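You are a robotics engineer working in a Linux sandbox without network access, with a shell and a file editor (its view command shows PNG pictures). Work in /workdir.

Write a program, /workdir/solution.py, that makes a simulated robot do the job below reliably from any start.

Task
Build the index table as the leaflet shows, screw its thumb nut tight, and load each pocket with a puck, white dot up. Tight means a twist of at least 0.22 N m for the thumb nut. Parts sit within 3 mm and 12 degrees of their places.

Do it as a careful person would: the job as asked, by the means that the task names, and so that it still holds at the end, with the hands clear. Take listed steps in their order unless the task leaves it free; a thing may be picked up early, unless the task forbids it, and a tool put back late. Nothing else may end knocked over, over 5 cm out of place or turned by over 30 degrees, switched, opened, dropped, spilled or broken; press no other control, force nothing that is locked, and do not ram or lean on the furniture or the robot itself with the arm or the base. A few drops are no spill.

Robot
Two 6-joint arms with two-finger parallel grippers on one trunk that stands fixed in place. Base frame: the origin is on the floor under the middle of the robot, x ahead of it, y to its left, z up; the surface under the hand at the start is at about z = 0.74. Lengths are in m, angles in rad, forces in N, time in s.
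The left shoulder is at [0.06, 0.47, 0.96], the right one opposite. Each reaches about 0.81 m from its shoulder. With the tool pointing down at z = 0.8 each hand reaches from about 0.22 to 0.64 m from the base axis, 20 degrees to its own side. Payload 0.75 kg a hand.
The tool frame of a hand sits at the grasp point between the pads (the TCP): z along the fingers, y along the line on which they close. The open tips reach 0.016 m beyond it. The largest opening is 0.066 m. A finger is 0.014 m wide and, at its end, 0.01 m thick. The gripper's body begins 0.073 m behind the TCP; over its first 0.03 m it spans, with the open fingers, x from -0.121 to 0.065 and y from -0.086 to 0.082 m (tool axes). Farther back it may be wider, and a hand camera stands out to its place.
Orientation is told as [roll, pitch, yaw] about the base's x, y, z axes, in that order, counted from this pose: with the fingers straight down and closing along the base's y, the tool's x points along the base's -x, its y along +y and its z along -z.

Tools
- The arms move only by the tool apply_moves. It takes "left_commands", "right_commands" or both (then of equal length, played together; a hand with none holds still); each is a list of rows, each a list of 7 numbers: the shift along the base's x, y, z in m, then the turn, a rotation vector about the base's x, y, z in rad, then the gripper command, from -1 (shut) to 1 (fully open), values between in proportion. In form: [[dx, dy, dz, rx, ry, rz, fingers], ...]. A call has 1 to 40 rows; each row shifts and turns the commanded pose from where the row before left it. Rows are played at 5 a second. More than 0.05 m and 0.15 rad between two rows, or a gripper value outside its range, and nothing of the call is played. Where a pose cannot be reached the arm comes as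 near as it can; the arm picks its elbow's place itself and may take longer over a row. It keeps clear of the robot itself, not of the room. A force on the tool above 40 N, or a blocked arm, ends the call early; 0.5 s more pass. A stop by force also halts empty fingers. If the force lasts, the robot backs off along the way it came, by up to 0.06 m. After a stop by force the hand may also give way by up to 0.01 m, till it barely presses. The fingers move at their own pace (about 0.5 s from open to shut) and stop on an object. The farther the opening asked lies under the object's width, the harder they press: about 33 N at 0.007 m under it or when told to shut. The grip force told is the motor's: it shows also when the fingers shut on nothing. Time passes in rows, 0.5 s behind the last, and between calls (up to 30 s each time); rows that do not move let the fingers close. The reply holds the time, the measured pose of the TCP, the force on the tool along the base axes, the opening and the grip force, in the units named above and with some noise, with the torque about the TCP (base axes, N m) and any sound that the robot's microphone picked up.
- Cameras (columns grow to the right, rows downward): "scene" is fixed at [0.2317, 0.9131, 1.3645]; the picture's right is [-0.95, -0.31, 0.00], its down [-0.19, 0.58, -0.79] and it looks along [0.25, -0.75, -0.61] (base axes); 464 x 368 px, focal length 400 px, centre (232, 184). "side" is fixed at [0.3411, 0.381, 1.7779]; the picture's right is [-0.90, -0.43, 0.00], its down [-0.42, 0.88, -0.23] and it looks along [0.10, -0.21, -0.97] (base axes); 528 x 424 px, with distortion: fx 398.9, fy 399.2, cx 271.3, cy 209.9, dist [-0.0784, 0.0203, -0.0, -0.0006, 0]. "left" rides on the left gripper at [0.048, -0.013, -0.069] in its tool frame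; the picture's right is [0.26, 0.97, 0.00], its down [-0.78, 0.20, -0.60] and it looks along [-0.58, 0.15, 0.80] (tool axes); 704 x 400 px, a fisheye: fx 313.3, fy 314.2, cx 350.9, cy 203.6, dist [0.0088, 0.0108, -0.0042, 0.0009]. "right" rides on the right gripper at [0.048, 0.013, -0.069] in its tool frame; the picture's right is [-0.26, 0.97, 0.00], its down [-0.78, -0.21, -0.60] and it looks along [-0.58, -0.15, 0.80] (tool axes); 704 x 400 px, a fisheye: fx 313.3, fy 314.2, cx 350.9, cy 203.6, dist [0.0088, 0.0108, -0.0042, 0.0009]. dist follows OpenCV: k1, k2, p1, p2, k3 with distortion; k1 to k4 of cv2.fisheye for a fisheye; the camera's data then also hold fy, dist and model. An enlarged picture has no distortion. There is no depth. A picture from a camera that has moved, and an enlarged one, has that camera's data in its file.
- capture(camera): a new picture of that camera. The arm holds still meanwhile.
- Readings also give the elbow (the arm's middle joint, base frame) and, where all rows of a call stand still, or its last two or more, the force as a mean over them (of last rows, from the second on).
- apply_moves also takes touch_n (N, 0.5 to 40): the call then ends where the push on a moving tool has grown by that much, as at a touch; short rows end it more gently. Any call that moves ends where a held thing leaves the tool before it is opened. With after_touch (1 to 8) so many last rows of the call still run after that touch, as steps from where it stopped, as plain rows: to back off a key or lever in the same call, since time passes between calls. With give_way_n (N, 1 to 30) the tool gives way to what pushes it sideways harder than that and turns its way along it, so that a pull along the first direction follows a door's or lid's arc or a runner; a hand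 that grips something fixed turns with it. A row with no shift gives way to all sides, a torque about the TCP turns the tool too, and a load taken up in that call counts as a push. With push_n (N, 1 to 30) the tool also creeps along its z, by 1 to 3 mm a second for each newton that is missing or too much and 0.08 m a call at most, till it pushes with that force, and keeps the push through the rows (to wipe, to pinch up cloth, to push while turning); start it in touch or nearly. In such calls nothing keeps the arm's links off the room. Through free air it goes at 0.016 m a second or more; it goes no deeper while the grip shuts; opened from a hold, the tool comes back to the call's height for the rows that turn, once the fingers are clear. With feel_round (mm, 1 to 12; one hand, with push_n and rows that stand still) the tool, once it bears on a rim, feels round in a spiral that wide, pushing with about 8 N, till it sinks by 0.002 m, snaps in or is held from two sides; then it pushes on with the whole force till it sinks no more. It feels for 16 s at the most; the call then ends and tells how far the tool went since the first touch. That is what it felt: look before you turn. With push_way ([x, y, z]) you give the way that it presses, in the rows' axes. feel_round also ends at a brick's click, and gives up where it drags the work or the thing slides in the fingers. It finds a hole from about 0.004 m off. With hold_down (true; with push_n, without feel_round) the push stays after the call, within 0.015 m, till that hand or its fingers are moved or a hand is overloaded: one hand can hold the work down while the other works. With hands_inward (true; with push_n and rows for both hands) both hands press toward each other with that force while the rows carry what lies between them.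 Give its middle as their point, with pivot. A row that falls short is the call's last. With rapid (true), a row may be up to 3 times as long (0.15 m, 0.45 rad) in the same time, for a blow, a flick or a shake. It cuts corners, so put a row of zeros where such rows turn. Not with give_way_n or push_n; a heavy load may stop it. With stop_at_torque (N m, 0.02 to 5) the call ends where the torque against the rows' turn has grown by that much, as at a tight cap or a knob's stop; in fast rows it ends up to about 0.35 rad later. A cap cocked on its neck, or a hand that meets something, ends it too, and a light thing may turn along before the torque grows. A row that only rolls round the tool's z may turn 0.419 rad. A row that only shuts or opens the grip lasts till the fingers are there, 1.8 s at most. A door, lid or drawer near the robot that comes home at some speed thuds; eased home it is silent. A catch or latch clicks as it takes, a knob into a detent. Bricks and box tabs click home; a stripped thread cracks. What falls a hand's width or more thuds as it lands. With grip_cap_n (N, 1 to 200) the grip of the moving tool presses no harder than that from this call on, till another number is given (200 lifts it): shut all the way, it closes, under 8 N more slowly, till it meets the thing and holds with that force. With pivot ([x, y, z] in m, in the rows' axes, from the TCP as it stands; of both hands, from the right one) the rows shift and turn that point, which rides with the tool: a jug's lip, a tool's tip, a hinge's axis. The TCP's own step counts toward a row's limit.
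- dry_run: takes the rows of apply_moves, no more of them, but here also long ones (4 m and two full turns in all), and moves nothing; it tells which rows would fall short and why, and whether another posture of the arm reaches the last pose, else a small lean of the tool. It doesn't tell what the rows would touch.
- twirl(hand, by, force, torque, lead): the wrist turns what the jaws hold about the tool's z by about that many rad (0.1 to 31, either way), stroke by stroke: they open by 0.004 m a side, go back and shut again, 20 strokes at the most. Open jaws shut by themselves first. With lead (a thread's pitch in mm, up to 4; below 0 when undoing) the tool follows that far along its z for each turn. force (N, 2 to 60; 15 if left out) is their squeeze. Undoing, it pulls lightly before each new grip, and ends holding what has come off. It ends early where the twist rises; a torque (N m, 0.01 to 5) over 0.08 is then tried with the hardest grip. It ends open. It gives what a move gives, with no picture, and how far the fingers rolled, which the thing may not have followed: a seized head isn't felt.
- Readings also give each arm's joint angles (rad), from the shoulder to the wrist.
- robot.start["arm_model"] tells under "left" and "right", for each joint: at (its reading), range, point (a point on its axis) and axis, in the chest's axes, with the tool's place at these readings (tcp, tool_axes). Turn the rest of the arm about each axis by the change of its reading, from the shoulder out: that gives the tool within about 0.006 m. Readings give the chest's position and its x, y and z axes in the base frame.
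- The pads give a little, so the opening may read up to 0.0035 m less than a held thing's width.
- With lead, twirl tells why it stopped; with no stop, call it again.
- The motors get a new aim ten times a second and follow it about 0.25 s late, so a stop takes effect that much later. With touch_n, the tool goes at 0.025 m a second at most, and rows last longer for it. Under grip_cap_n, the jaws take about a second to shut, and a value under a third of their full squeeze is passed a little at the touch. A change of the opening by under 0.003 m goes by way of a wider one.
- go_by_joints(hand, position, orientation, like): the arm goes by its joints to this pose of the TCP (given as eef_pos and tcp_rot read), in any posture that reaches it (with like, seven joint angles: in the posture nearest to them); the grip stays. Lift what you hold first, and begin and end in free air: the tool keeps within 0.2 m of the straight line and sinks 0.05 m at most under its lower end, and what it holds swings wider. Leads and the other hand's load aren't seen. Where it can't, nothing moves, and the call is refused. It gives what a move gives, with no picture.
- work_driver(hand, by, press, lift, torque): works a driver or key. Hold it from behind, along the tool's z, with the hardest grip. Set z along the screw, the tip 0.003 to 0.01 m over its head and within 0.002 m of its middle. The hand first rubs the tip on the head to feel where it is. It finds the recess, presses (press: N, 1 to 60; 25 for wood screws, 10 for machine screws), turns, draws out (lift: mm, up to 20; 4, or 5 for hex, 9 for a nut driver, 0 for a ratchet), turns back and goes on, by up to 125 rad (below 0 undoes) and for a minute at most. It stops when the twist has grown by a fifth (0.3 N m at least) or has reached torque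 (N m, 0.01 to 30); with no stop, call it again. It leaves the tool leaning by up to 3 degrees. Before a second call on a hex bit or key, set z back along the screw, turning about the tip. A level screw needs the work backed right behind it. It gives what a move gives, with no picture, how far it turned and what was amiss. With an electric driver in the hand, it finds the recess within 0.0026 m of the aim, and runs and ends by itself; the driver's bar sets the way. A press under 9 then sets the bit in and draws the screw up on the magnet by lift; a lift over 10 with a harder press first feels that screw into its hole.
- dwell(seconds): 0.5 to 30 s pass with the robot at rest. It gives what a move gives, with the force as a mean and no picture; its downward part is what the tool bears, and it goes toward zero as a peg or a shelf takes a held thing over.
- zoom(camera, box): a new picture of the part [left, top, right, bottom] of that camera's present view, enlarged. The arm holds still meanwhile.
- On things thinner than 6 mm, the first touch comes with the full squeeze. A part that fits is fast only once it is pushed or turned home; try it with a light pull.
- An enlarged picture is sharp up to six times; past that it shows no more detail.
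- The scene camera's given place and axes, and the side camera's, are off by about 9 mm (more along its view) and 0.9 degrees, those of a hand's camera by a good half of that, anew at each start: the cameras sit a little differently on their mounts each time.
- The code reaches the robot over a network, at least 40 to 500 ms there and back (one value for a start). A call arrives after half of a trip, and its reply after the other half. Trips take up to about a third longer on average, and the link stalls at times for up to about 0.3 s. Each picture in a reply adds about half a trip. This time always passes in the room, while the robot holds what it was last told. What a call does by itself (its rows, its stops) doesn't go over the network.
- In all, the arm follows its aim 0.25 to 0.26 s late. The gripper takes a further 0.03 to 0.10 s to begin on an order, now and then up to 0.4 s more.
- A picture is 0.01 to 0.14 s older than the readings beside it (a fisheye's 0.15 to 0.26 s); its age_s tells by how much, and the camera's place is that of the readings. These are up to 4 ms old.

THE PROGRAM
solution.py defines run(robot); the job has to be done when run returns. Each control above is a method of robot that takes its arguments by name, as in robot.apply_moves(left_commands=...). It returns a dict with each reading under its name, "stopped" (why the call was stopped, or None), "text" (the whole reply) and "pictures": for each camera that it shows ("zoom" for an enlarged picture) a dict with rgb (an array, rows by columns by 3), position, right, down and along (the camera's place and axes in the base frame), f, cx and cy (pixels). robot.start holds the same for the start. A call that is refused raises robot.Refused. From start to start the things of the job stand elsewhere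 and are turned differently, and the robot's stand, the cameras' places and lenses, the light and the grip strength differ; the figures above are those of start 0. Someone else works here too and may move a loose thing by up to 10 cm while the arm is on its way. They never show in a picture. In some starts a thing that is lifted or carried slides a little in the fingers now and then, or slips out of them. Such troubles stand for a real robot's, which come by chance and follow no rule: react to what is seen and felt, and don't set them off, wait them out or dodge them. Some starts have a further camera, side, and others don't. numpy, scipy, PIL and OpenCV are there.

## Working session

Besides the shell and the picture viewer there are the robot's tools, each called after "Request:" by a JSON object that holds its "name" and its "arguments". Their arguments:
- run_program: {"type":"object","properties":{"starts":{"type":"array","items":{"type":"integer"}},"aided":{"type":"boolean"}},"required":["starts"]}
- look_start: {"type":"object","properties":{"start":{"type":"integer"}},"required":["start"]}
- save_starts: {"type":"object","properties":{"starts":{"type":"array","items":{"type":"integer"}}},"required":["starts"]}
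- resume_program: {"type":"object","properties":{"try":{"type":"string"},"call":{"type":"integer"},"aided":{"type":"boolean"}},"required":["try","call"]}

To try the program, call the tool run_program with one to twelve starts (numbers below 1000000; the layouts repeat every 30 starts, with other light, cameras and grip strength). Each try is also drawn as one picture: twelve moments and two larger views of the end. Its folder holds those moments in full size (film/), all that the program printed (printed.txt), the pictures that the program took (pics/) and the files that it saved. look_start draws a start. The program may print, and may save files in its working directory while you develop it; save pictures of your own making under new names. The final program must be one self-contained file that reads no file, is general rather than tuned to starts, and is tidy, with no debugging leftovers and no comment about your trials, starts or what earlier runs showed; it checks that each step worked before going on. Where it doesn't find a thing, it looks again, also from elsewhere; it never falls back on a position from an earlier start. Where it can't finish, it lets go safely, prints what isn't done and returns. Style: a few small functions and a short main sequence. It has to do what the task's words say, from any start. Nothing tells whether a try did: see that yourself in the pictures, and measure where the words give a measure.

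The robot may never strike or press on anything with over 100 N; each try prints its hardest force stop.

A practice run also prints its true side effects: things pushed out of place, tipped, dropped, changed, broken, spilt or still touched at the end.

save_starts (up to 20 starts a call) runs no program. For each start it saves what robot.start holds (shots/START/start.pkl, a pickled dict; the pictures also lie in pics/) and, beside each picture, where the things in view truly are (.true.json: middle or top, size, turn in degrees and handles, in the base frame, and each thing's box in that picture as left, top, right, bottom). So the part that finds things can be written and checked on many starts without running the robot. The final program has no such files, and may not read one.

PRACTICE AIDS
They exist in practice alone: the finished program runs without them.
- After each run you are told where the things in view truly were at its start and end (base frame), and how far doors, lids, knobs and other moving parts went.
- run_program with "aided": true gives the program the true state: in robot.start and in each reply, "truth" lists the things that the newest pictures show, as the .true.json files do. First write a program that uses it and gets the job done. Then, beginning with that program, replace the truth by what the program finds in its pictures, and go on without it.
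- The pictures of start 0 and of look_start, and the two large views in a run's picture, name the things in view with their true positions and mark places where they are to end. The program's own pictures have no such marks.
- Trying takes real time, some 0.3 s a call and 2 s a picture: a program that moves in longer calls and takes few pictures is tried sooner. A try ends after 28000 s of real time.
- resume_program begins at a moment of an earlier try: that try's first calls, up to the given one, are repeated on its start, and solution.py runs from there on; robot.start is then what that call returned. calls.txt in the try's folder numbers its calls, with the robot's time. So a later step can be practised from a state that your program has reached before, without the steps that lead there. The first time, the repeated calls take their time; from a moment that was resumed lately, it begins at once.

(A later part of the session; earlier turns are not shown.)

Request:
{"name": "run_program", "arguments": {"starts": [0,1,2,3,4,5,7,9]}}

```text
start 0: the program ran to its end; ended at 1266 s after 526 calls; force stops 0; side effects: none; picture: runs/025_start0/film.png
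truly, at the start (base frame, m): ball bearing middle [0.63, 0.207, 0.757], turned 118.0 degrees; spindle middle [0.649, -0.161, 0.803], turned -74.0 degrees; geneva cross middle [0.483, 0.003, 0.751], turned -153.0 degrees; drive crank middle [0.382, -0.15, 0.753], turned -48.0 degrees; spacer sleeve middle [0.388, -0.03, 0.748], turned -159.0 degrees; index disc middle [0.568, 0.432, 0.754], turned -8.0 degrees; clamp washer middle [0.512, -0.097, 0.744], turned -175.0 degrees; work puck middle [0.395, 0.541, 0.749], turned -167.0 degrees; work puck middle [0.423, 0.407, 0.749], turned -80.0 degrees; work puck middle [0.357, 0.261, 0.749], turned 29.0 degrees; work puck middle [0.39, 0.115, 0.749], turned -15.0 degrees; thumb nut middle [0.46, 0.138, 0.75], turned -76.0 degrees; peg board middle [0.63, -0.096, 0.754], turned -74.0 degrees
truly, at the end (base frame, m): ball bearing middle [0.555, 0.215, 0.775], turned 111.0 degrees; spindle middle [0.555, 0.215, 0.812], turned 45.0 degrees; geneva cross middle [0.555, 0.215, 0.796], turned -135.0 degrees; drive crank middle [0.555, 0.156, 0.793], turned -90.0 degrees; index disc middle [0.556, 0.215, 0.837], turned -45.0 degrees; clamp washer middle [0.573, 0.267, 0.839], turned 79.0 degrees; work puck middle [0.395, 0.541, 0.749], turned -167.0 degrees; work puck middle [0.423, 0.407, 0.749], turned -80.0 degrees; work puck middle [0.357, 0.261, 0.749], turned 29.0 degrees; work puck middle [0.39, 0.115, 0.749], turned -15.0 degrees; thumb nut middle [0.46, 0.138, 0.75], turned -76.0 degrees

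start 1: the program ran to its end; ended at 1308 s after 630 calls; force stops 0; side effects: ix puck2 is still touched; picture: runs/025_start1/film.png
truly, at the start (base frame, m): ball bearing middle [0.62, -0.188, 0.745], turned 172.0 degrees; spindle middle [0.555, -0.273, 0.803], turned -90.0 degrees; geneva cross middle [0.409, -0.074, 0.751], turned -161.0 degrees; drive crank middle [0.439, -0.331, 0.753], turned -47.0 degrees; spacer sleeve middle [0.31, 0.091, 0.748], turned 101.0 degrees; index disc middle [0.511, 0.248, 0.754], turned 7.0 degrees; clamp washer middle [0.303, -0.068, 0.744], turned 55.0 degrees; work puck middle [0.336, 0.305, 0.749], turned 35.0 degrees; work puck middle [0.315, 0.458, 0.749], turned -117.0 degrees; work puck middle [0.37, 0.234, 0.749], turned 160.0 degrees; work puck middle [0.44, -0.189, 0.749], turned 165.0 degrees; thumb nut middle [0.389, 0.104, 0.75], turned 104.0 degrees; peg board middle [0.555, -0.205, 0.754], turned -90.0 degrees
truly, at the end (base frame, m): ball bearing middle [0.505, 0.065, 0.775], turned -98.0 degrees; spindle middle [0.505, 0.065, 0.812], turned -48.0 degrees; geneva cross middle [0.505, 0.065, 0.796], turned -134.0 degrees; drive crank middle [0.505, 0.006, 0.793], turned -89.0 degrees; spacer sleeve middle [0.506, 0.065, 0.815], turned 119.0 degrees; index disc middle [0.505, 0.065, 0.837], turned -52.0 degrees; clamp washer middle [0.505, 0.065, 0.855], turned 76.0 degrees; work puck middle [0.336, 0.305, 0.749], turned 35.0 degrees; work puck middle [0.315, 0.458, 0.749], turned -117.0 degrees; work puck middle [0.376, 0.232, 0.761], turned 161.0 degrees; work puck middle [0.44, -0.189, 0.749], turned 165.0 degrees; thumb nut middle [0.505, 0.065, 0.869], turned 165.0 degrees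; leaflet middle [0.759, 0.086, 0.873], turned -82.0 degrees

start 2: the program ran to its end; ended at 1329 s after 579 calls; force stops 0; side effects: none; picture: runs/025_start2/film.png
truly, at the start (base frame, m): ball bearing middle [0.547, 0.11, 0.745], turned -72.0 degrees; spindle middle [0.49, -0.307, 0.803], turned -97.0 degrees; geneva cross middle [0.373, -0.251, 0.751], turned -162.0 degrees; drive crank middle [0.287, -0.125, 0.753], turned -116.0 degrees; spacer sleeve middle [0.361, -0.024, 0.748], turned 138.0 degrees; index disc middle [0.447, 0.272, 0.754], turned -136.0 degrees; clamp washer middle [0.58, -0.203, 0.744], turned 172.0 degrees; work puck middle [0.275, 0.313, 0.749], turned -157.0 degrees; work puck middle [0.574, 0.023, 0.749], turned 22.0 degrees; work puck middle [0.322, 0.111, 0.749], turned 152.0 degrees; work puck middle [0.265, 0.174, 0.749], turned 176.0 degrees; thumb nut middle [0.284, 0.043, 0.75], turned 31.0 degrees; peg board middle [0.498, -0.239, 0.754], turned -97.0 degrees
truly, at the end (base frame, m): ball bearing middle [0.455, 0.015, 0.775], turned -51.0 degrees; spindle middle [0.455, 0.015, 0.812], turned -46.0 degrees; geneva cross middle [0.455, 0.015, 0.796], turned -132.0 degrees; drive crank middle [0.455, -0.044, 0.793], turned -88.0 degrees; spacer sleeve middle [0.455, 0.015, 0.815], turned 117.0 degrees; index disc middle [0.455, 0.015, 0.837], turned -139.0 degrees; clamp washer middle [0.455, 0.015, 0.855], turned -134.0 degrees; work puck middle [0.275, 0.313, 0.749], turned -157.0 degrees; work puck middle [0.531, 0.183, 0.749], turned 22.0 degrees; work puck middle [0.322, 0.111, 0.749], turned 152.0 degrees; work puck middle [0.265, 0.174, 0.749], turned 176.0 degrees; thumb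 nut middle [0.455, 0.015, 0.869], turned 103.0 degrees; leaflet middle [0.742, 0.003, 0.873], turned -88.0 degrees; ring binder middle [0.675, 0.57, 0.899], turned -90.0 degrees; peg board middle [0.498, -0.239, 0.754], turned -97.0 degrees

start 3: the program ran to its end; ended at 337 s after 133 calls; force stops 0; side effects: none; picture: runs/025_start3/film.png
truly, at the start (base frame, m): ball bearing middle [0.626, -0.076, 0.745], turned -171.0 degrees; spindle middle [0.631, -0.186, 0.803], turned -54.0 degrees; geneva cross middle [0.372, -0.076, 0.751], turned -27.0 degrees; drive crank middle [0.438, -0.248, 0.753], turned 40.0 degrees; spacer sleeve middle [0.617, 0.177, 0.748], turned -24.0 degrees; index disc middle [0.554, 0.494, 0.754], turned 44.0 degrees; clamp washer middle [0.317, 0.09, 0.744], turned -42.0 degrees; work puck middle [0.412, 0.088, 0.749], turned -96.0 degrees; work puck middle [0.361, 0.242, 0.749], turned 122.0 degrees; work puck middle [0.645, 0.272, 0.749], turned 80.0 degrees; work puck middle [0.302, 0.379, 0.749], turned -163.0 degrees; thumb nut middle [0.278, -0.126, 0.75], turned 132.0 degrees; peg board middle [0.591, -0.131, 0.754], turned -54.0 degrees
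truly, at the end (base frame, m): ball bearing middle [0.626, -0.076, 0.745], turned -171.0 degrees; spindle middle [0.631, -0.186, 0.803], turned -54.0 degrees; geneva cross middle [0.372, -0.076, 0.751], turned -27.0 degrees; drive crank middle [0.438, -0.248, 0.753], turned 40.0 degrees; spacer sleeve middle [0.617, 0.177, 0.748], turned -24.0 degrees; index disc middle [0.554, 0.494, 0.754], turned 44.0 degrees; clamp washer middle [0.317, 0.09, 0.744], turned -42.0 degrees; work puck middle [0.412, 0.088, 0.749], turned -96.0 degrees; work puck middle [0.361, 0.242, 0.749], turned 122.0 degrees; work puck middle [0.645, 0.272, 0.749], turned 80.0 degrees; work puck middle [0.302, 0.379, 0.749], turned -163.0 degrees; thumb nut middle [0.278, -0.126, 0.75], turned 132.0 degrees

start 4: the program ran to its end; ended at 1375 s after 651 calls; force stops 0; side effects: none; picture: runs/025_start4/film.png
truly, at the start (base frame, m): ball bearing middle [0.432, 0.309, 0.745], turned -44.0 degrees; spindle middle [0.519, -0.059, 0.803], turned -110.0 degrees; geneva cross middle [0.334, 0.204, 0.751], turned -51.0 degrees; drive crank middle [0.3, -0.134, 0.753], turned -159.0 degrees; spacer sleeve middle [0.404, 0.002, 0.748], turned 97.0 degrees; index disc middle [0.534, 0.505, 0.754], turned -169.0 degrees; clamp washer middle [0.492, -0.209, 0.744], turned 145.0 degrees; work puck middle [0.356, 0.416, 0.749], turned -11.0 degrees; work puck middle [0.328, 0.306, 0.749], turned 126.0 degrees; work puck middle [0.274, 0.397, 0.749], turned 116.0 degrees; work puck middle [0.345, 0.097, 0.749], turned -101.0 degrees; thumb nut middle [0.305, -0.023, 0.75], turned 88.0 degrees; peg board middle [0.542, 0.005, 0.754], turned -110.0 degrees; leaflet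 middle [0.777, 0.196, 0.873], turned -97.0 degrees
truly, at the end (base frame, m): ball bearing middle [0.455, 0.215, 0.775], turned -22.0 degrees; spindle middle [0.455, 0.215, 0.812], turned 132.0 degrees; geneva cross middle [0.455, 0.215, 0.796], turned -45.0 degrees; drive crank middle [0.455, 0.156, 0.793], turned -88.0 degrees; spacer sleeve middle [0.455, 0.215, 0.815], turned 132.0 degrees; index disc middle [0.455, 0.215, 0.837], turned 128.0 degrees; clamp washer middle [0.455, 0.215, 0.855], turned 180.0 degrees; work puck middle [0.398, 0.22, 0.837], turned -51.0 degrees; work puck middle [0.448, 0.16, 0.837], turned 41.0 degrees; work puck middle [0.274, 0.397, 0.749], turned 116.0 degrees; work puck middle [0.51, 0.207, 0.837], turned -4.0 degrees; thumb nut middle [0.455, 0.215, 0.869], turned -80.0 degrees; peg board middle [0.542, 0.005, 0.754], turned -110.0 degrees; leaflet middle [0.777, 0.196, 0.873], turned -97.0 degrees

start 5: the program ran to its end; ended at 456 s after 172 calls; force stops 0; side effects: none; picture: runs/025_start5/film.png
truly, at the start (base frame, m): ball bearing middle [0.527, -0.076, 0.745], turned 35.0 degrees; spindle middle [0.47, -0.272, 0.803], turned -125.0 degrees; geneva cross middle [0.626, 0.013, 0.752], turned 118.0 degrees; drive crank middle [0.368, 0.095, 0.753], turned 15.0 degrees; spacer sleeve middle [0.327, -0.236, 0.748], turned 5.0 degrees; index disc middle [0.559, 0.23, 0.754], turned 1.0 degrees; clamp washer middle [0.334, -0.24, 0.76], turned -82.0 degrees; work puck middle [0.404, 0.425, 0.749], turned 122.0 degrees; work puck middle [0.424, 0.311, 0.749], turned 138.0 degrees; work puck middle [0.35, 0.202, 0.749], turned -63.0 degrees; work puck middle [0.323, -0.042, 0.749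], turned 0.0 degrees; thumb nut middle [0.311, -0.106, 0.75], turned -87.0 degrees; peg board middle [0.509, -0.216, 0.754], turned -125.0 degrees
truly, at the end (base frame, m): ball bearing middle [0.505, 0.065, 0.775], turned 56.0 degrees; spindle middle [0.47, -0.272, 0.803], turned -125.0 degrees; geneva cross middle [0.626, 0.013, 0.752], turned 118.0 degrees; drive crank middle [0.368, 0.095, 0.753], turned 15.0 degrees; spacer sleeve middle [0.327, -0.237, 0.748], turned 5.0 degrees; index disc middle [0.559, 0.23, 0.754], turned 1.0 degrees; clamp washer middle [0.393, -0.088, 0.744], turned -71.0 degrees; work puck middle [0.404, 0.425, 0.749], turned 122.0 degrees; work puck middle [0.424, 0.311, 0.749], turned 138.0 degrees; work puck middle [0.35, 0.202, 0.749], turned -63.0 degrees; work puck middle [0.323, -0.042, 0.749], turned 0.0 degrees; thumb nut middle [0.311, -0.106, 0.75], turned -87.0 degrees

start 7: the program ran to its end; ended at 1178 s after 536 calls; force stops 0; side effects: none; picture: runs/025_start7/film.png
truly, at the start (base frame, m): ball bearing middle [0.55, 0.1, 0.753], turned 162.0 degrees; spindle middle [0.542, -0.213, 0.803], turned -80.0 degrees; geneva cross middle [0.368, -0.282, 0.751], turned 27.0 degrees; drive crank middle [0.659, -0.181, 0.753], turned -14.0 degrees; spacer sleeve middle [0.338, 0.131, 0.748], turned 140.0 degrees; index disc middle [0.522, 0.293, 0.754], turned -152.0 degrees; clamp washer middle [0.43, -0.014, 0.744], turned 117.0 degrees; work puck middle [0.331, 0.346, 0.749], turned -177.0 degrees; work puck middle [0.317, 0.059, 0.749], turned -22.0 degrees; work puck middle [0.315, 0.461, 0.749], turned 3.0 degrees; work puck middle [0.31, -0.04, 0.749], turned -123.0 degrees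; thumb nut middle [0.427, -0.097, 0.75], turned -178.0 degrees; peg board middle [0.531, -0.146, 0.754], turned -80.0 degrees
truly, at the end (base frame, m): ball bearing middle [0.455, 0.115, 0.775], turned 98.0 degrees; spindle middle [0.455, 0.115, 0.812], turned -47.0 degrees; geneva cross middle [0.455, 0.115, 0.796], turned -43.0 degrees; drive crank middle [0.456, 0.056, 0.793], turned -86.0 degrees; spacer sleeve middle [0.455, 0.115, 0.815], turned 180.0 degrees; index disc middle [0.455, 0.115, 0.837], turned -140.0 degrees; clamp washer middle [0.455, 0.115, 0.855], turned 100.0 degrees; work puck middle [0.451, 0.059, 0.837], turned 134.0 degrees; work puck middle [0.46, 0.169, 0.837], turned 179.0 degrees; work puck middle [0.4, 0.118, 0.837], turned -28.0 degrees; work puck middle [0.509, 0.11, 0.837], turned -102.0 degrees; thumb nut middle [0.455, 0.115, 0.869], turned -137.0 degrees

start 9: the program ran to its end; ended at 472 s after 195 calls; force stops 0; side effects: none; picture: runs/025_start9/film.png
truly, at the start (base frame, m): ball bearing middle [0.49, 0.155, 0.75], turned 19.0 degrees; spindle middle [0.607, 0.018, 0.803], turned -56.0 degrees; geneva cross middle [0.41, 0.121, 0.751], turned 103.0 degrees; drive crank middle [0.551, -0.165, 0.753], turned -55.0 degrees; spacer sleeve middle [0.405, 0.27, 0.748], turned 98.0 degrees; index disc middle [0.581, 0.629, 0.754], turned 91.0 degrees; clamp washer middle [0.284, 0.037, 0.744], turned 27.0 degrees; work puck middle [0.337, 0.464, 0.749], turned -98.0 degrees; work puck middle [0.404, 0.395, 0.749], turned -111.0 degrees; work puck middle [0.669, 0.282, 0.749], turned 126.0 degrees; work puck middle [0.383, 0.531, 0.749], turned -118.0 degrees; thumb nut middle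 [0.404, -0.047, 0.75], turned -86.0 degrees; peg board middle [0.569, 0.075, 0.754], turned -56.0 degrees
truly, at the end (base frame, m): ball bearing middle [0.504, 0.315, 0.775], turned 22.0 degrees; spindle middle [0.505, 0.315, 0.812], turned -135.0 degrees; geneva cross middle [0.41, 0.121, 0.751], turned 103.0 degrees; drive crank middle [0.551, -0.165, 0.753], turned -55.0 degrees; spacer sleeve middle [0.405, 0.27, 0.748], turned 98.0 degrees; index disc middle [0.581, 0.629, 0.754], turned 91.0 degrees; clamp washer middle [0.284, 0.037, 0.744], turned 27.0 degrees; work puck middle [0.337, 0.464, 0.749], turned -98.0 degrees; work puck middle [0.404, 0.395, 0.749], turned -111.0 degrees; work puck middle [0.601, 0.48, 0.749], turned 128.0 degrees; work puck middle [0.383, 0.531, 0.749], turned -118.0 degrees; thumb nut middle [0.404, -0.047, 0.75], turned -86.0 degrees; peg board middle [0.569, 0.075, 0.754], turned -56.0 degrees; leaflet middle [0.832, 0.348, 0.873], turned -83.0 degrees
```

```bash
cd /workdir; tail -80 /tmp/mon.txt | awk 'NR%6==0' | cut -c1-170; for s in 0 1 2 3 4 5 7 9; do echo "== $s"; grep -v -E '^\[[0-9]+\] +(measure|held|lined|dip|sink|pick|inspect|room|stroke [0-9])' runs/025_start$s/notes.txt | cut -c1-220; done
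```

```text
11:54:43 Mem:            3987        1811        2047          13         349        2175 0.52 0.31 0.14 2/159 4888 265700 python3.13 257976 python3.13 256800 python3.13 
12:00:44 Mem:            3987        1726        2127          13         355        2260 2.83 1.88 0.87 2/159 4955 254980 python3.13 245532 python3.13 234200 python3.13 
12:06:45 Mem:            3987        1732        2114          13         363        2254 1.90 2.43 1.51 2/158 5021 255800 python3.13 245724 python3.13 234396 python3.13 
12:12:45 Mem:            3987        1545        2310          13         355        2441 0.76 1.70 1.50 2/153 5096 256160 python3.13 246624 python3.13 234372 python3.13 
12:18:46 Mem:            3987        1198        2737          13         275        2788 0.22 0.72 1.11 1/145 5182 256624 python3.13 234884 python3.13 217888 python3.13 
12:24:46 Mem:            3987        1190        2779          13         242        2796 0.27 0.43 0.84 2/144 5249 257100 python3.13 235360 python3.13 218352 python3.13 
12:30:46 Mem:            3987        1186        2821          13         204        2800 0.33 0.34 0.66 1/143 5315 257568 python3.13 235804 python3.13 219400 python3.13 
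12:36:47 Mem:            3987        1203        2808          13         197        2783 0.28 0.32 0.54 2/143 5381 258152 python3.13 236360 python3.13 219920 python3.13 
12:42:47 Mem:            3987        1193        2830          13         173        2793 0.14 0.22 0.42 2/144 5448 258460 python3.13 236704 python3.13 220232 python3.13 
12:48:47 Mem:            3987        1198        2828          13         168        2788 0.24 0.27 0.37 2/145 5516 258796 python3.13 237068 python3.13 220536 python3.13 
12:54:47 Mem:            3987         926        3056          13         231        3061 0.27 0.17 0.28 2/134 5591 259052 python3.13 237404 python3.13 220840 python3.13 
13:00:48 Mem:            3987         899        3134          13         154        3087 0.28 0.15 0.22 2/133 5666 259316 python3.13 237712 python3.13 221272 python3.13 
13:06:48 Mem:            3987         375        3591          13         246        3611 0.03 0.09 0.16 2/120 5741 25308 python3.13 17164 python3.13 16820 python3.13 
== 0
[46] calibrated [1.8000 0.8000 1.5000 1.1000 1.3000 2.4000 0.9000 1.7000 1.4000 5.1000 0.8000 0.7000 1.4000 2.0000 0.5000 1.6000 1.8000 1.5000 0.6000]
[58] board 0.64 [0.6564 -0.1612 0.7402] -1.2936867446442024
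[83] == checkpoint surveyed real 759 s cpu 95 s sim 225 s
[83] == checkpoint room real 822 s cpu 134 s sim 225 s
[83] plan ball bearing left cost 2.02 2.02 lean 0.4 [0.5644 0.2141 0.7700]
[109] == checkpoint ball bearing real 1007 s cpu 140 s sim 310 s
[109] plan spindle right cost 1.88 5.08 lean 0.5 [0.3344 0.0472 0.7400]
[127] plan spindle left cost 0.21 0.21 lean 0.0 [0.5644 0.2141 0.7570]
[155] == checkpoint spindle real 1304 s cpu 160 s sim 429 s
[155] plan drive crank right cost 0.16 4.0 lean 0.0 [0.3344 0.0323 0.7400]
[180] plan drive crank left cost 0.84 0.84 lean 0.15 [0.5644 0.1641 0.7800]
[209] == checkpoint drive crank real 1620 s cpu 180 s sim 553 s
[209] plan geneva cross left cost 1.11 1.11 lean 0.3 [0.5644 0.2141 0.7850]
[236] == checkpoint geneva cross real 1785 s cpu 189 s sim 614 s
[236] plan spacer sleeve left cost 0.52 0.52 lean 0.1 [0.5644 0.2141 0.8070]
[268] == checkpoint spacer sleeve real 1974 s cpu 197 s sim 677 s
[268] plan index disc left cost 0.15 0.15 lean 0.0 [0.5644 0.2141 0.8230]
[295] == checkpoint index disc real 2155 s cpu 207 s sim 734 s
[295] plan clamp washer left cost 3.99 3.99 lean 0.9 [0.5644 0.2141 0.8510]
the clamp washer is not seen in the hand
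the clamp washer has turned in the hand
NOT DONE no clamp washer was found ['clamp washer', 'thumb nut', 'work puck', 'work puck', 'work puck', 'work puck']
FINISHED False
[526] == checkpoint end real 3444 s cpu 351 s sim 1265 s
== 1
[52] calibrated [0.9000 1.9000 1.7000 0.6000 2.5000 1.5000 1.0000 1.3000 1.9000 1.3000 0.7000 0.9000 2.8000 1.6000 0.9000 3.3000 0.9000 1.9000 0.9000]
[66] board 0.69 [0.5536 -0.2690 0.7390] -1.5664731231436393
[97] == checkpoint surveyed real 857 s cpu 105 s sim 229 s
[97] == checkpoint room real 936 s cpu 153 s sim 229 s
[97] plan ball bearing right cost 2.98 2.98 lean 0.6 [0.5023 0.0664 0.7700]
[123] == checkpoint ball bearing real 1142 s cpu 160 s sim 316 s
[123] plan spindle right cost 2.25 2.25 lean 0.6 [0.5023 0.0664 0.7570]
the spindle is no longer where it was
[134] board 0.64 [0.5533 -0.2708 0.7394] -1.562903652892406
[134] plan spindle right cost 2.25 2.25 lean 0.6 [0.5023 0.0664 0.7570]
[181] == checkpoint spindle real 1461 s cpu 180 s sim 428 s
[181] plan drive crank right cost 1.7 1.7 lean 0.4 [0.5028 0.0164 0.7800]
[232] == checkpoint drive crank real 1743 s cpu 190 s sim 520 s
[232] plan geneva cross left cost 1.19 1.19 lean 0.3 [0.5023 0.0664 0.7850]
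[266] == checkpoint geneva cross real 1939 s cpu 201 s sim 588 s
[266] plan spacer sleeve left cost 0.65 0.65 lean 0.2 [0.5023 0.0664 0.8070]
[305] == checkpoint spacer sleeve real 2150 s cpu 210 s sim 654 s
[305] plan index disc left cost 0.77 0.77 lean 0.2 [0.5023 0.0664 0.8230]
[343] == checkpoint index disc real 2374 s cpu 220 s sim 720 s
[343] plan clamp washer left cost 1.48 1.48 lean 0.2 [0.5023 0.0664 0.8510]
[374] == checkpoint clamp washer real 2537 s cpu 229 s sim 776 s
[374] plan thumb nut left cost 2.63 2.63 lean 0.4 [0.5023 0.0664 0.8668]
[400] thread 2.4000000000000004 [-1.4 -0.1 0.0 43.2 3.1 -2405.1]
[404] stroke plan left 1.91 0.3
[605] == checkpoint thumb nut real 4364 s cpu 247 s sim 1259 s
[609] plan work puck left cost 3.21 3.21 lean 0.4 [0.5571 0.0609 0.8285]
the work puck is not seen in the hand
Traceback (most recent call last):
  File "/workdir/src/k_handling.py", line 203, in move_thing
    put_down(cell, leg.arm, leg)
    ~~~~~~~~^^^^^^^^^^^^^^^^^^^^
  File "/workdir/src/k_handling.py", line 154, in put_down
    goal = lower(cell, arm, leg)
  File "/workdir/src/k_handling.py", line 144, in lower
    pass_gate(cell, arm, raised(goal, gate), min(0.0035, gate - seat.drop - 0.0015), 0.0005 if gate == seat.gates[-1] else 0.001)
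    ~~~~~~~~~^^^^^^^^^^^^^^^^^^^^^^^^^^^^^^^^^^^^^^^^^^^^^^^^^^^^^^^^^^^^^^^^^^^^^^^^^^^^^^^^^^^^^^^^^^^^^^^^^^^^^^^^^^^^^^^^^^^^
  File "/workdir/src/k_handling.py", line 111, in pass_gate
    measure_held(cell, arm)
    ~~~~~~~~~~~~^^^^^^^^^^^
  File "/workdir/src/k_handling.py", line 45, in measure_held
    raise Trouble(f'the {kind.name} is not seen in the hand')
<run_path>.Trouble: the work puck is not seen in the hand

During handling of the above exception, another exception occurred:

Traceback (most recent call last):
  File "<string>", line 53, in session
  File "<string>", line 67, in body
  File "/workdir/src/z_main.py", line 50, in build
    load_pocket(cell, len(steps))
    ~~~~~~~~~~~^^^^^^^^^^^^^^^^^^
  File "/workdir/src/z_main.py", line 37, in load_pocket
    fit(cell, PUCK, Seat(upright(*apply(found @ spin(number * TURN / 4), (*POCKET, POCKET_FLOOR))), (POCKET_DEPTH,)))
    ~~~^^^^^^^^^^^^^^^^^^^^^^^^^^^^^^^^^^^^^^^^^^^^^^^^^^^^^^^^^^^^^^^^^^^^^^^^^^^^^^^^^^^^^^^^^^^^^^^^^^^^^^^^^^^^^^
  File "/workdir/src/k_handling.py", line 238, in fit
    move_thing(cell, thing, leg)
    ~~~~~~~~~~^^^^^^^^^^^^^^^^^^
  File "/workdir/src/k_handling.py", line 206, in move_thing
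    recover(cell, thing, leg)
    ~~~~~~~^^^^^^^^^^^^^^^^^^
  File "/workdir/src/k_handling.py", line 182, in recover
    return put_down(cell, arm, Leg(0, arm, leg.hand, Seat(thing.frame, (0.02,) * socketed)))
  File "/workdir/src/k_handling.py", line 154, in put_down
    goal = lower(cell, arm, leg)
  File "/workdir/src/k_handling.py", line 146, in lower
    measure_held(cell, arm)
    ~~~~~~~~~~~~^^^^^^^^^^^
  File "/workdir/src/k_handling.py", line 32, in measure_held
    view = zoom_on(arm, kind, arm.tool() @ hold)
  File "/workdir/src/k_handling.py", line 11, in zoom_on
    return arm.zoom(apply(frame, kind.height / 2 * UP), max(kind.radius, kind.height / 2) + margin)
           ~~~~~~~~^^^^^^^^^^^^^^^^^^^^^^^^^^^^^^^^^^^^^^^^^^^^^^^^^^^^^^^^^^^^^^^^^^^^^^^^^^^^^^^^
  File "/workdir/src/e_arm.py", line 178, in zoom
    return self.picture(lambda: self.robot.zoom(camera=self.side, box=region)['pictures']['zoom'], **options)
           ~~~~~~~~~~~~^^^^^^^^^^^^^^^^^^^^^^^^^^^^^^^^^^^^^^^^^^^^^^^^^^^^^^^^^^^^^^^^^^^^^^^^^^^^^^^^^^^^^^
  File "<string>", line 28, in picture
  File "/workdir/src/e_arm.py", line 162, in picture
    view = View(self, take(), **options)
                      ~~~~^^
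  File "/workdir/src/e_arm.py", line 178, in <lambda>
    return self.picture(lambda: self.robot.zoom(camera=self.side, box=region)['pictures']['zoom'], **options)
                                ~~~~~~~~~~~~~~~^^^^^^^^^^^^^^^^^^^^^^^^^^^^^^
  File "<string>", line 19, in call
RuntimeError: dev time limit

[630] == checkpoint end real 4501 s cpu 256 s sim 1308 s
== 2
[53] calibrated [1.0000 2.6000 1.0000 1.2000 3.1000 2.0000 1.0000 1.3000 1.8000 1.0000 1.2000 0.8000 1.2000 1.4000 1.1000 1.5000 1.5000 1.6000 1.0000]
[61] board 0.69 [0.4905 -0.3068 0.7399] -1.6957456813089282
[97] == checkpoint surveyed real 878 s cpu 105 s sim 249 s
[126] == checkpoint room real 1167 s cpu 161 s sim 329 s
[126] plan ball bearing left cost 1.07 1.07 lean 0.2 [0.4561 0.0154 0.7700]
[158] == checkpoint ball bearing real 1350 s cpu 168 s sim 401 s
[158] plan spindle right cost 1.14 1.14 lean 0.3 [0.4561 0.0154 0.7570]
[198] == checkpoint spindle real 1577 s cpu 175 s sim 486 s
[198] plan drive crank right cost 0.5 0.5 lean 0.1 [0.4559 -0.0346 0.7800]
[222] == checkpoint drive crank real 1722 s cpu 184 s sim 537 s
[222] plan geneva cross right cost 1.19 1.19 lean 0.3 [0.4561 0.0154 0.7850]
[252] == checkpoint geneva cross real 1909 s cpu 193 s sim 598 s
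[252] plan spacer sleeve left cost 1.1 1.1 lean 0.15 [0.4561 0.0154 0.8070]
[289] == checkpoint spacer sleeve real 2134 s cpu 202 s sim 682 s
[289] plan index disc left cost 0.77 0.77 lean 0.2 [0.4561 0.0154 0.8230]
[330] == checkpoint index disc real 2375 s cpu 213 s sim 762 s
[330] plan clamp washer right cost 1.84 1.84 lean 0.3 [0.4561 0.0154 0.8510]
[364] == checkpoint clamp washer real 2579 s cpu 221 s sim 837 s
[364] plan thumb nut left cost 2.62 2.62 lean 0.3 [0.4561 0.0154 0.8668]
[393] thread 2.2 [-1.6 0.2 -0.3 34.1 -0.3 -2180.4]
[397] stroke plan left 2.04 0.4
[571] == checkpoint thumb nut real 4449 s cpu 241 s sim 1308 s
[575] plan work puck left cost 2.09 2.09 lean 0.0 [0.4598 0.0708 0.8289]
Traceback (most recent call last):
  File "<string>", line 53, in session
  File "<string>", line 67, in body
  File "/workdir/src/z_main.py", line 50, in build
    load_pocket(cell, len(steps))
    ~~~~~~~~~~~^^^^^^^^^^^^^^^^^^
  File "/workdir/src/z_main.py", line 37, in load_pocket
    fit(cell, PUCK, Seat(upright(*apply(found @ spin(number * TURN / 4), (*POCKET, POCKET_FLOOR))), (POCKET_DEPTH,)))
    ~~~^^^^^^^^^^^^^^^^^^^^^^^^^^^^^^^^^^^^^^^^^^^^^^^^^^^^^^^^^^^^^^^^^^^^^^^^^^^^^^^^^^^^^^^^^^^^^^^^^^^^^^^^^^^^^^
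  File "/workdir/src/k_handling.py", line 238, in fit
    move_thing(cell, thing, leg)
    ~~~~~~~~~~^^^^^^^^^^^^^^^^^^
  File "/workdir/src/k_handling.py", line 202, in move_thing
    pick_up(cell, leg.arm, thing, leg.hand)
    ~~~~~~~^^^^^^^^^^^^^^^^^^^^^^^^^^^^^^^^
  File "/workdir/src/k_handling.py", line 88, in pick_up
    descend(arm, thing.kind, thing.frame @ hand)
    ~~~~~~~^^^^^^^^^^^^^^^^^^^^^^^^^^^^^^^^^^^^^
  File "/workdir/src/k_handling.py", line 65, in descend
    arm.move(hover(tool, 0.4), pace=0.015)
    ~~~~~~~~^^^^^^^^^^^^^^^^^^^^^^^^^^^^^^
  File "/workdir/src/e_arm.py", line 116, in move
    self.drive([self.joints_for(tool) for tool in self.route(corners, pace)], touching, force, **options)
    ~~~~~~~~~~^^^^^^^^^^^^^^^^^^^^^^^^^^^^^^^^^^^^^^^^^^^^^^^^^^^^^^^^^^^^^^^^^^^^^^^^^^^^^^^^^^^^^^^^^^^
  File "/workdir/src/e_arm.py", line 86, in drive
    self.play(aims + [last + self.lag(last) + push] * rest, **options)
    ~~~~~~~~~^^^^^^^^^^^^^^^^^^^^^^^^^^^^^^^^^^^^^^^^^^^^^^^^^^^^^^^^^
  File "/workdir/src/e_arm.py", line 70, in play
    self.read(self.robot.apply_moves(**{self.side + '_commands': rows[first:first + 40]}, **options))
              ~~~~~~~~~~~~~~~~~~~~~~^^^^^^^^^^^^^^^^^^^^^^^^^^^^^^^^^^^^^^^^^^^^^^^^^^^^^^^^^^^^^^^^
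  File "<string>", line 19, in call
RuntimeError: dev time limit

[579] == checkpoint end real 4501 s cpu 249 s sim 1328 s
== 3
[51] calibrated [1.9000 1.1000 1.3000 0.9000 1.0000 1.3000 1.4000 1.3000 2.1000 1.1000 1.1000 0.4000 1.4000 1.2000 0.5000 1.3000 1.3000 0.8000 0.7000]
[66] board 0.12 [0.2537 0.3250 0.7399] 1.3479219178261515
[74] board 0.19 [0.2080 -0.0635 0.7401] -2.1085203991688863
[81] board 0.34 [0.2386 0.1271 0.7401] 1.3757359389714903
[86] board 0.76 [0.6318 -0.1820 0.7398] -0.9278323392827541
NOT DONE a place cannot be looked at ['ball bearing', 'spindle', 'drive crank', 'geneva cross', 'spacer sleeve', 'index disc', 'clamp washer', 'thumb nut', 'work puck', 'work puck', 'work puck', 'work puck']
FINISHED False
[133] == checkpoint end real 1143 s cpu 155 s sim 337 s
== 4
[59] calibrated [0.8000 1.0000 1.0000 1.3000 1.3000 1.9000 1.4000 1.3000 1.4000 1.0000 0.9000 0.6000 0.7000 0.7000 1.5000 1.3000 0.6000 0.9000 0.5000]
[70] board 0.7 [0.5193 -0.0569 0.7400] -1.9078511783101026
[129] == checkpoint surveyed real 1019 s cpu 116 s sim 285 s
[129] == checkpoint room real 1107 s cpu 160 s sim 285 s
[129] plan ball bearing left cost 0.25 0.25 lean 0.0 [0.4532 0.2176 0.7700]
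[157] == checkpoint ball bearing real 1282 s cpu 168 s sim 359 s
[157] plan spindle left cost 2.86 2.86 lean 0.7 [0.4532 0.2176 0.7570]
[197] == checkpoint spindle real 1493 s cpu 175 s sim 434 s
[197] plan drive crank left cost 1.67 1.67 lean 0.3 [0.4534 0.1676 0.7800]
[224] == checkpoint drive crank real 1650 s cpu 183 s sim 492 s
[224] plan geneva cross left cost 0.29 0.29 lean 0.0 [0.4532 0.2176 0.7850]
[260] == checkpoint geneva cross real 1852 s cpu 194 s sim 558 s
[260] plan spacer sleeve left cost 0.19 0.19 lean 0.0 [0.4532 0.2176 0.8070]
the spacer sleeve is no longer where it was
[271] plan spacer sleeve left cost 0.83 0.83 lean 0.2 [0.4532 0.2176 0.8070]
[315] == checkpoint spacer sleeve real 2146 s cpu 216 s sim 662 s
[315] plan index disc left cost 0.03 0.03 lean 0.0 [0.4532 0.2176 0.8230]
[348] == checkpoint index disc real 2339 s cpu 227 s sim 723 s
[348] plan clamp washer right cost 0.09 3.81 lean 0.0 [0.2825 0.0508 0.7400]
[369] plan clamp washer left cost 0.72 0.72 lean 0.0 [0.4532 0.2176 0.8510]
[400] == checkpoint clamp washer real 2649 s cpu 254 s sim 842 s
[400] plan thumb nut left cost 0.32 0.32 lean 0.0 [0.4532 0.2176 0.8668]
[428] thread 5.7 [0.2 0.1 -1.1 2.1 -1.9 595.4]
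[432] stroke plan left 0.31 0.0
[538] == checkpoint thumb nut real 3777 s cpu 276 s sim 1140 s
[542] plan work puck left cost 2.02 2.02 lean 0.0 [0.5092 0.2141 0.8280]
[566] == checkpoint work puck real 3960 s cpu 287 s sim 1201 s
[570] plan work puck left cost 2.25 2.25 lean 0.2 [0.4492 0.1626 0.8287]
[595] plan work puck left cost 4.02 4.02 lean 0.1 [0.4492 0.1626 0.8287]
[620] == checkpoint work puck real 4328 s cpu 320 s sim 1313 s
[624] plan work puck left cost 1.92 1.92 lean 0.0 [0.3983 0.2249 0.8285]
Traceback (most recent call last):
  File "<string>", line 53, in session
  File "<string>", line 67, in body
  File "/workdir/src/z_main.py", line 50, in build
    load_pocket(cell, len(steps))
    ~~~~~~~~~~~^^^^^^^^^^^^^^^^^^
  File "/workdir/src/z_main.py", line 37, in load_pocket
    fit(cell, PUCK, Seat(upright(*apply(found @ spin(number * TURN / 4), (*POCKET, POCKET_FLOOR))), (POCKET_DEPTH,)))
    ~~~^^^^^^^^^^^^^^^^^^^^^^^^^^^^^^^^^^^^^^^^^^^^^^^^^^^^^^^^^^^^^^^^^^^^^^^^^^^^^^^^^^^^^^^^^^^^^^^^^^^^^^^^^^^^^^
  File "/workdir/src/k_handling.py", line 238, in fit
    move_thing(cell, thing, leg)
    ~~~~~~~~~~^^^^^^^^^^^^^^^^^^
  File "/workdir/src/k_handling.py", line 203, in move_thing
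    put_down(cell, leg.arm, leg)
    ~~~~~~~~^^^^^^^^^^^^^^^^^^^^
  File "/workdir/src/k_handling.py", line 159, in put_down
    found = measure(arm, thing.kind, goal, (0, 0.004, 0.008))
  File "/workdir/src/k_handling.py", line 16, in measure
    view = zoom_on(arm, kind, frame)
  File "/workdir/src/k_handling.py", line 11, in zoom_on
    return arm.zoom(apply(frame, kind.height / 2 * UP), max(kind.radius, kind.height / 2) + margin)
           ~~~~~~~~^^^^^^^^^^^^^^^^^^^^^^^^^^^^^^^^^^^^^^^^^^^^^^^^^^^^^^^^^^^^^^^^^^^^^^^^^^^^^^^^
  File "/workdir/src/e_arm.py", line 178, in zoom
    return self.picture(lambda: self.robot.zoom(camera=self.side, box=region)['pictures']['zoom'], **options)
           ~~~~~~~~~~~~^^^^^^^^^^^^^^^^^^^^^^^^^^^^^^^^^^^^^^^^^^^^^^^^^^^^^^^^^^^^^^^^^^^^^^^^^^^^^^^^^^^^^^
  File "<string>", line 28, in picture
  File "/workdir/src/e_arm.py", line 162, in picture
    view = View(self, take(), **options)
                      ~~~~^^
  File "/workdir/src/e_arm.py", line 178, in <lambda>
    return self.picture(lambda: self.robot.zoom(camera=self.side, box=region)['pictures']['zoom'], **options)
                                ~~~~~~~~~~~~~~~^^^^^^^^^^^^^^^^^^^^^^^^^^^^^^
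  File "<string>", line 19, in call
RuntimeError: dev time limit

[651] == checkpoint end real 4506 s cpu 330 s sim 1374 s
== 5
[50] calibrated [2.3000 1.8000 1.3000 0.4000 0.6000 2.2000 1.5000 1.6000 3.0000 1.0000 1.1000 0.8000 1.7000 1.9000 1.3000 2.1000 6.4000 1.7000 1.9000]
[63] board 0.68 [0.4665 -0.2701 0.7399] -2.1804917323752653
[127] == checkpoint surveyed real 1125 s cpu 150 s sim 309 s
[143] == checkpoint room real 1322 s cpu 202 s sim 364 s
[143] plan ball bearing right cost 2.38 2.38 lean 0.6 [0.5003 0.0654 0.7700]
[168] plan ball bearing left cost inf inf lean 0.3 [0.5003 0.0654 0.7700]
NOT DONE there is no grip for the ball bearing ['ball bearing', 'spindle', 'drive crank', 'geneva cross', 'spacer sleeve', 'index disc', 'clamp washer', 'thumb nut', 'work puck', 'work puck', 'work puck', 'work puck']
FINISHED False
[172] == checkpoint end real 1535 s cpu 219 s sim 456 s
== 7
[44] calibrated [1.7000 1.9000 1.6000 1.4000 1.9000 2.5000 2.1000 2.2000 2.8000 1.6000 1.5000 2.9000 1.4000 2.5000 1.6000 1.9000 1.5000 9.7000 7.0000]
[57] board 0.71 [0.5424 -0.2136 0.7400] -1.4043313474747094
[71] == checkpoint surveyed real 643 s cpu 73 s sim 177 s
[71] == checkpoint room real 714 s cpu 113 s sim 177 s
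[71] plan ball bearing left cost 4.76 4.76 lean 0.8 [0.4571 0.1136 0.7700]
[97] == checkpoint ball bearing real 942 s cpu 129 s sim 260 s
[97] plan spindle right cost 2.65 2.65 lean 0.7 [0.4571 0.1136 0.7570]
[123] == checkpoint spindle real 1106 s cpu 137 s sim 320 s
[123] plan drive crank right cost 3.71 3.71 lean 0.9 [0.4569 0.0636 0.7800]
[149] == checkpoint drive crank real 1254 s cpu 144 s sim 372 s
[149] plan geneva cross right cost 2.63 2.63 lean 0.7 [0.4571 0.1136 0.7850]
[178] == checkpoint geneva cross real 1441 s cpu 155 s sim 436 s
[178] plan spacer sleeve left cost 0.05 0.05 lean 0.0 [0.4571 0.1136 0.8070]
[205] == checkpoint spacer sleeve real 1640 s cpu 165 s sim 498 s
[205] plan index disc left cost 0.07 0.07 lean 0.0 [0.4571 0.1136 0.8230]
[233] == checkpoint index disc real 1809 s cpu 176 s sim 549 s
[233] plan clamp washer right cost 3.89 3.89 lean 0.7 [0.4571 0.1136 0.8510]
[256] == checkpoint clamp washer real 1950 s cpu 185 s sim 601 s
[256] plan thumb nut left cost 2.92 2.92 lean 0.6 [0.4571 0.1136 0.8668]
[280] thread 3.5 [-0.3 -0.3 -0.7 -6.4 -20.7 2774.7]
[284] stroke plan left 0.31 0.0
[416] == checkpoint thumb nut real 3226 s cpu 209 s sim 928 s
[419] plan work puck left cost 2.41 2.41 lean 0.15 [0.4625 0.1686 0.8286]
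[442] == checkpoint work puck real 3396 s cpu 221 s sim 991 s
[445] plan work puck left cost 2.11 2.11 lean 0.1 [0.5115 0.1067 0.8286]
[475] == checkpoint work puck real 3522 s cpu 232 s sim 1059 s
[478] plan work puck left cost 2.05 2.05 lean 0.1 [0.4505 0.0577 0.8276]
[503] == checkpoint work puck real 3675 s cpu 242 s sim 1113 s
[506] plan work puck left cost 1.93 1.93 lean 0.0 [0.4006 0.1177 0.8283]
[532] == checkpoint work puck real 3833 s cpu 251 s sim 1168 s
FINISHED True
[536] == checkpoint end real 3849 s cpu 251 s sim 1178 s
== 9
[54] calibrated [1.9000 0.7000 0.9000 1.3000 1.0000 1.2000 1.2000 1.6000 1.8000 1.8000 1.4000 1.2000 1.3000 1.8000 1.5000 2.9000 0.7000 1.8000 2.5000]
[61] board 0.29 [0.2214 -0.0816 0.7401] -1.5638016878696144
[69] board 0.78 [0.6026 0.0164 0.7399] -0.9762905206218971
[113] == checkpoint surveyed real 970 s cpu 125 s sim 281 s
[134] == checkpoint room real 1154 s cpu 169 s sim 344 s
[134] plan ball bearing left cost 1.57 1.57 lean 0.0 [0.5028 0.3136 0.7700]
[163] == checkpoint ball bearing real 1311 s cpu 176 s sim 406 s
[163] plan spindle left cost 2.73 2.73 lean 0.7 [0.5028 0.3136 0.7570]
[193] == checkpoint spindle real 1459 s cpu 182 s sim 461 s
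[193] plan drive crank right cost 0.15 3.65 lean 0.0 [0.3173 -0.0473 0.7400]
no clear way for the left arm
Traceback (most recent call last):
  File "/workdir/src/k_handling.py", line 201, in move_thing
    if approach(cell, leg.arm, thing, leg.hand):
       ~~~~~~~~^^^^^^^^^^^^^^^^^^^^^^^^^^^^^^^^
  File "/workdir/src/k_handling.py", line 51, in approach
    cell.use(arm)
    ~~~~~~~~^^^^^
  File "/workdir/src/h_cell.py", line 80, in use
    self.park(self.arms[arm is self.arms[0]])
    ~~~~~~~~~^^^^^^^^^^^^^^^^^^^^^^^^^^^^^^^^
  File "/workdir/src/h_cell.py", line 84, in park
    self.go(arm, pose((0.27, 0.52 * arm.sign, 1.07), facing(0, 0)))
    ~~~~~~~^^^^^^^^^^^^^^^^^^^^^^^^^^^^^^^^^^^^^^^^^^^^^^^^^^^^^^^^
  File "/workdir/src/h_cell.py", line 110, in go
    raise Trouble(f'no clear way for the {arm.side} arm')
<run_path>.Trouble: no clear way for the left arm

During handling of the above exception, another exception occurred:

Traceback (most recent call last):
  File "<string>", line 53, in session
  File "<string>", line 67, in body
  File "/workdir/src/z_main.py", line 54, in build
    fit(cell, steps[0], seats[steps[0]])
    ~~~^^^^^^^^^^^^^^^^^^^^^^^^^^^^^^^^^
  File "/workdir/src/k_handling.py", line 238, in fit
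    move_thing(cell, thing, leg)
    ~~~~~~~~~~^^^^^^^^^^^^^^^^^^
  File "/workdir/src/k_handling.py", line 206, in move_thing
    recover(cell, thing, leg)
    ~~~~~~~^^^^^^^^^^^^^^^^^^
  File "/workdir/src/k_handling.py", line 195, in recover
    survey(cell, near)
    ~~~~~~^^^^^^^^^^^^
  File "/workdir/src/i_survey.py", line 100, in survey
    for arm, tool in lookouts(cell, area, turn):
                     ~~~~~~~~^^^^^^^^^^^^^^^^^^
  File "/workdir/src/i_survey.py", line 78, in lookouts
    seen = view.sample(clear, view.project(apply(inverse(camera), area))[None])[0] > 0
           ~~~~~~~~~~~^^^^^^^^^^^^^^^^^^^^^^^^^^^^^^^^^^^^^^^^^^^^^^^^^^^^^^^^^
  File "/workdir/src/c_vision.py", line 57, in sample
    return cv2.remap(image, pixels[..., 0], pixels[..., 1], cv2.INTER_LINEAR)
           ~~~~~~~~~^^^^^^^^^^^^^^^^^^^^^^^^^^^^^^^^^^^^^^^^^^^^^^^^^^^^^^^^^
cv2.error: OpenCV(4.12.0) /io/opencv/modules/imgproc/src/imgwarp.cpp:1703: error: (-215:Assertion failed) !_map1.empty() in function 'remap'


[195] == checkpoint end real 1485 s cpu 190 s sim 472 s
```

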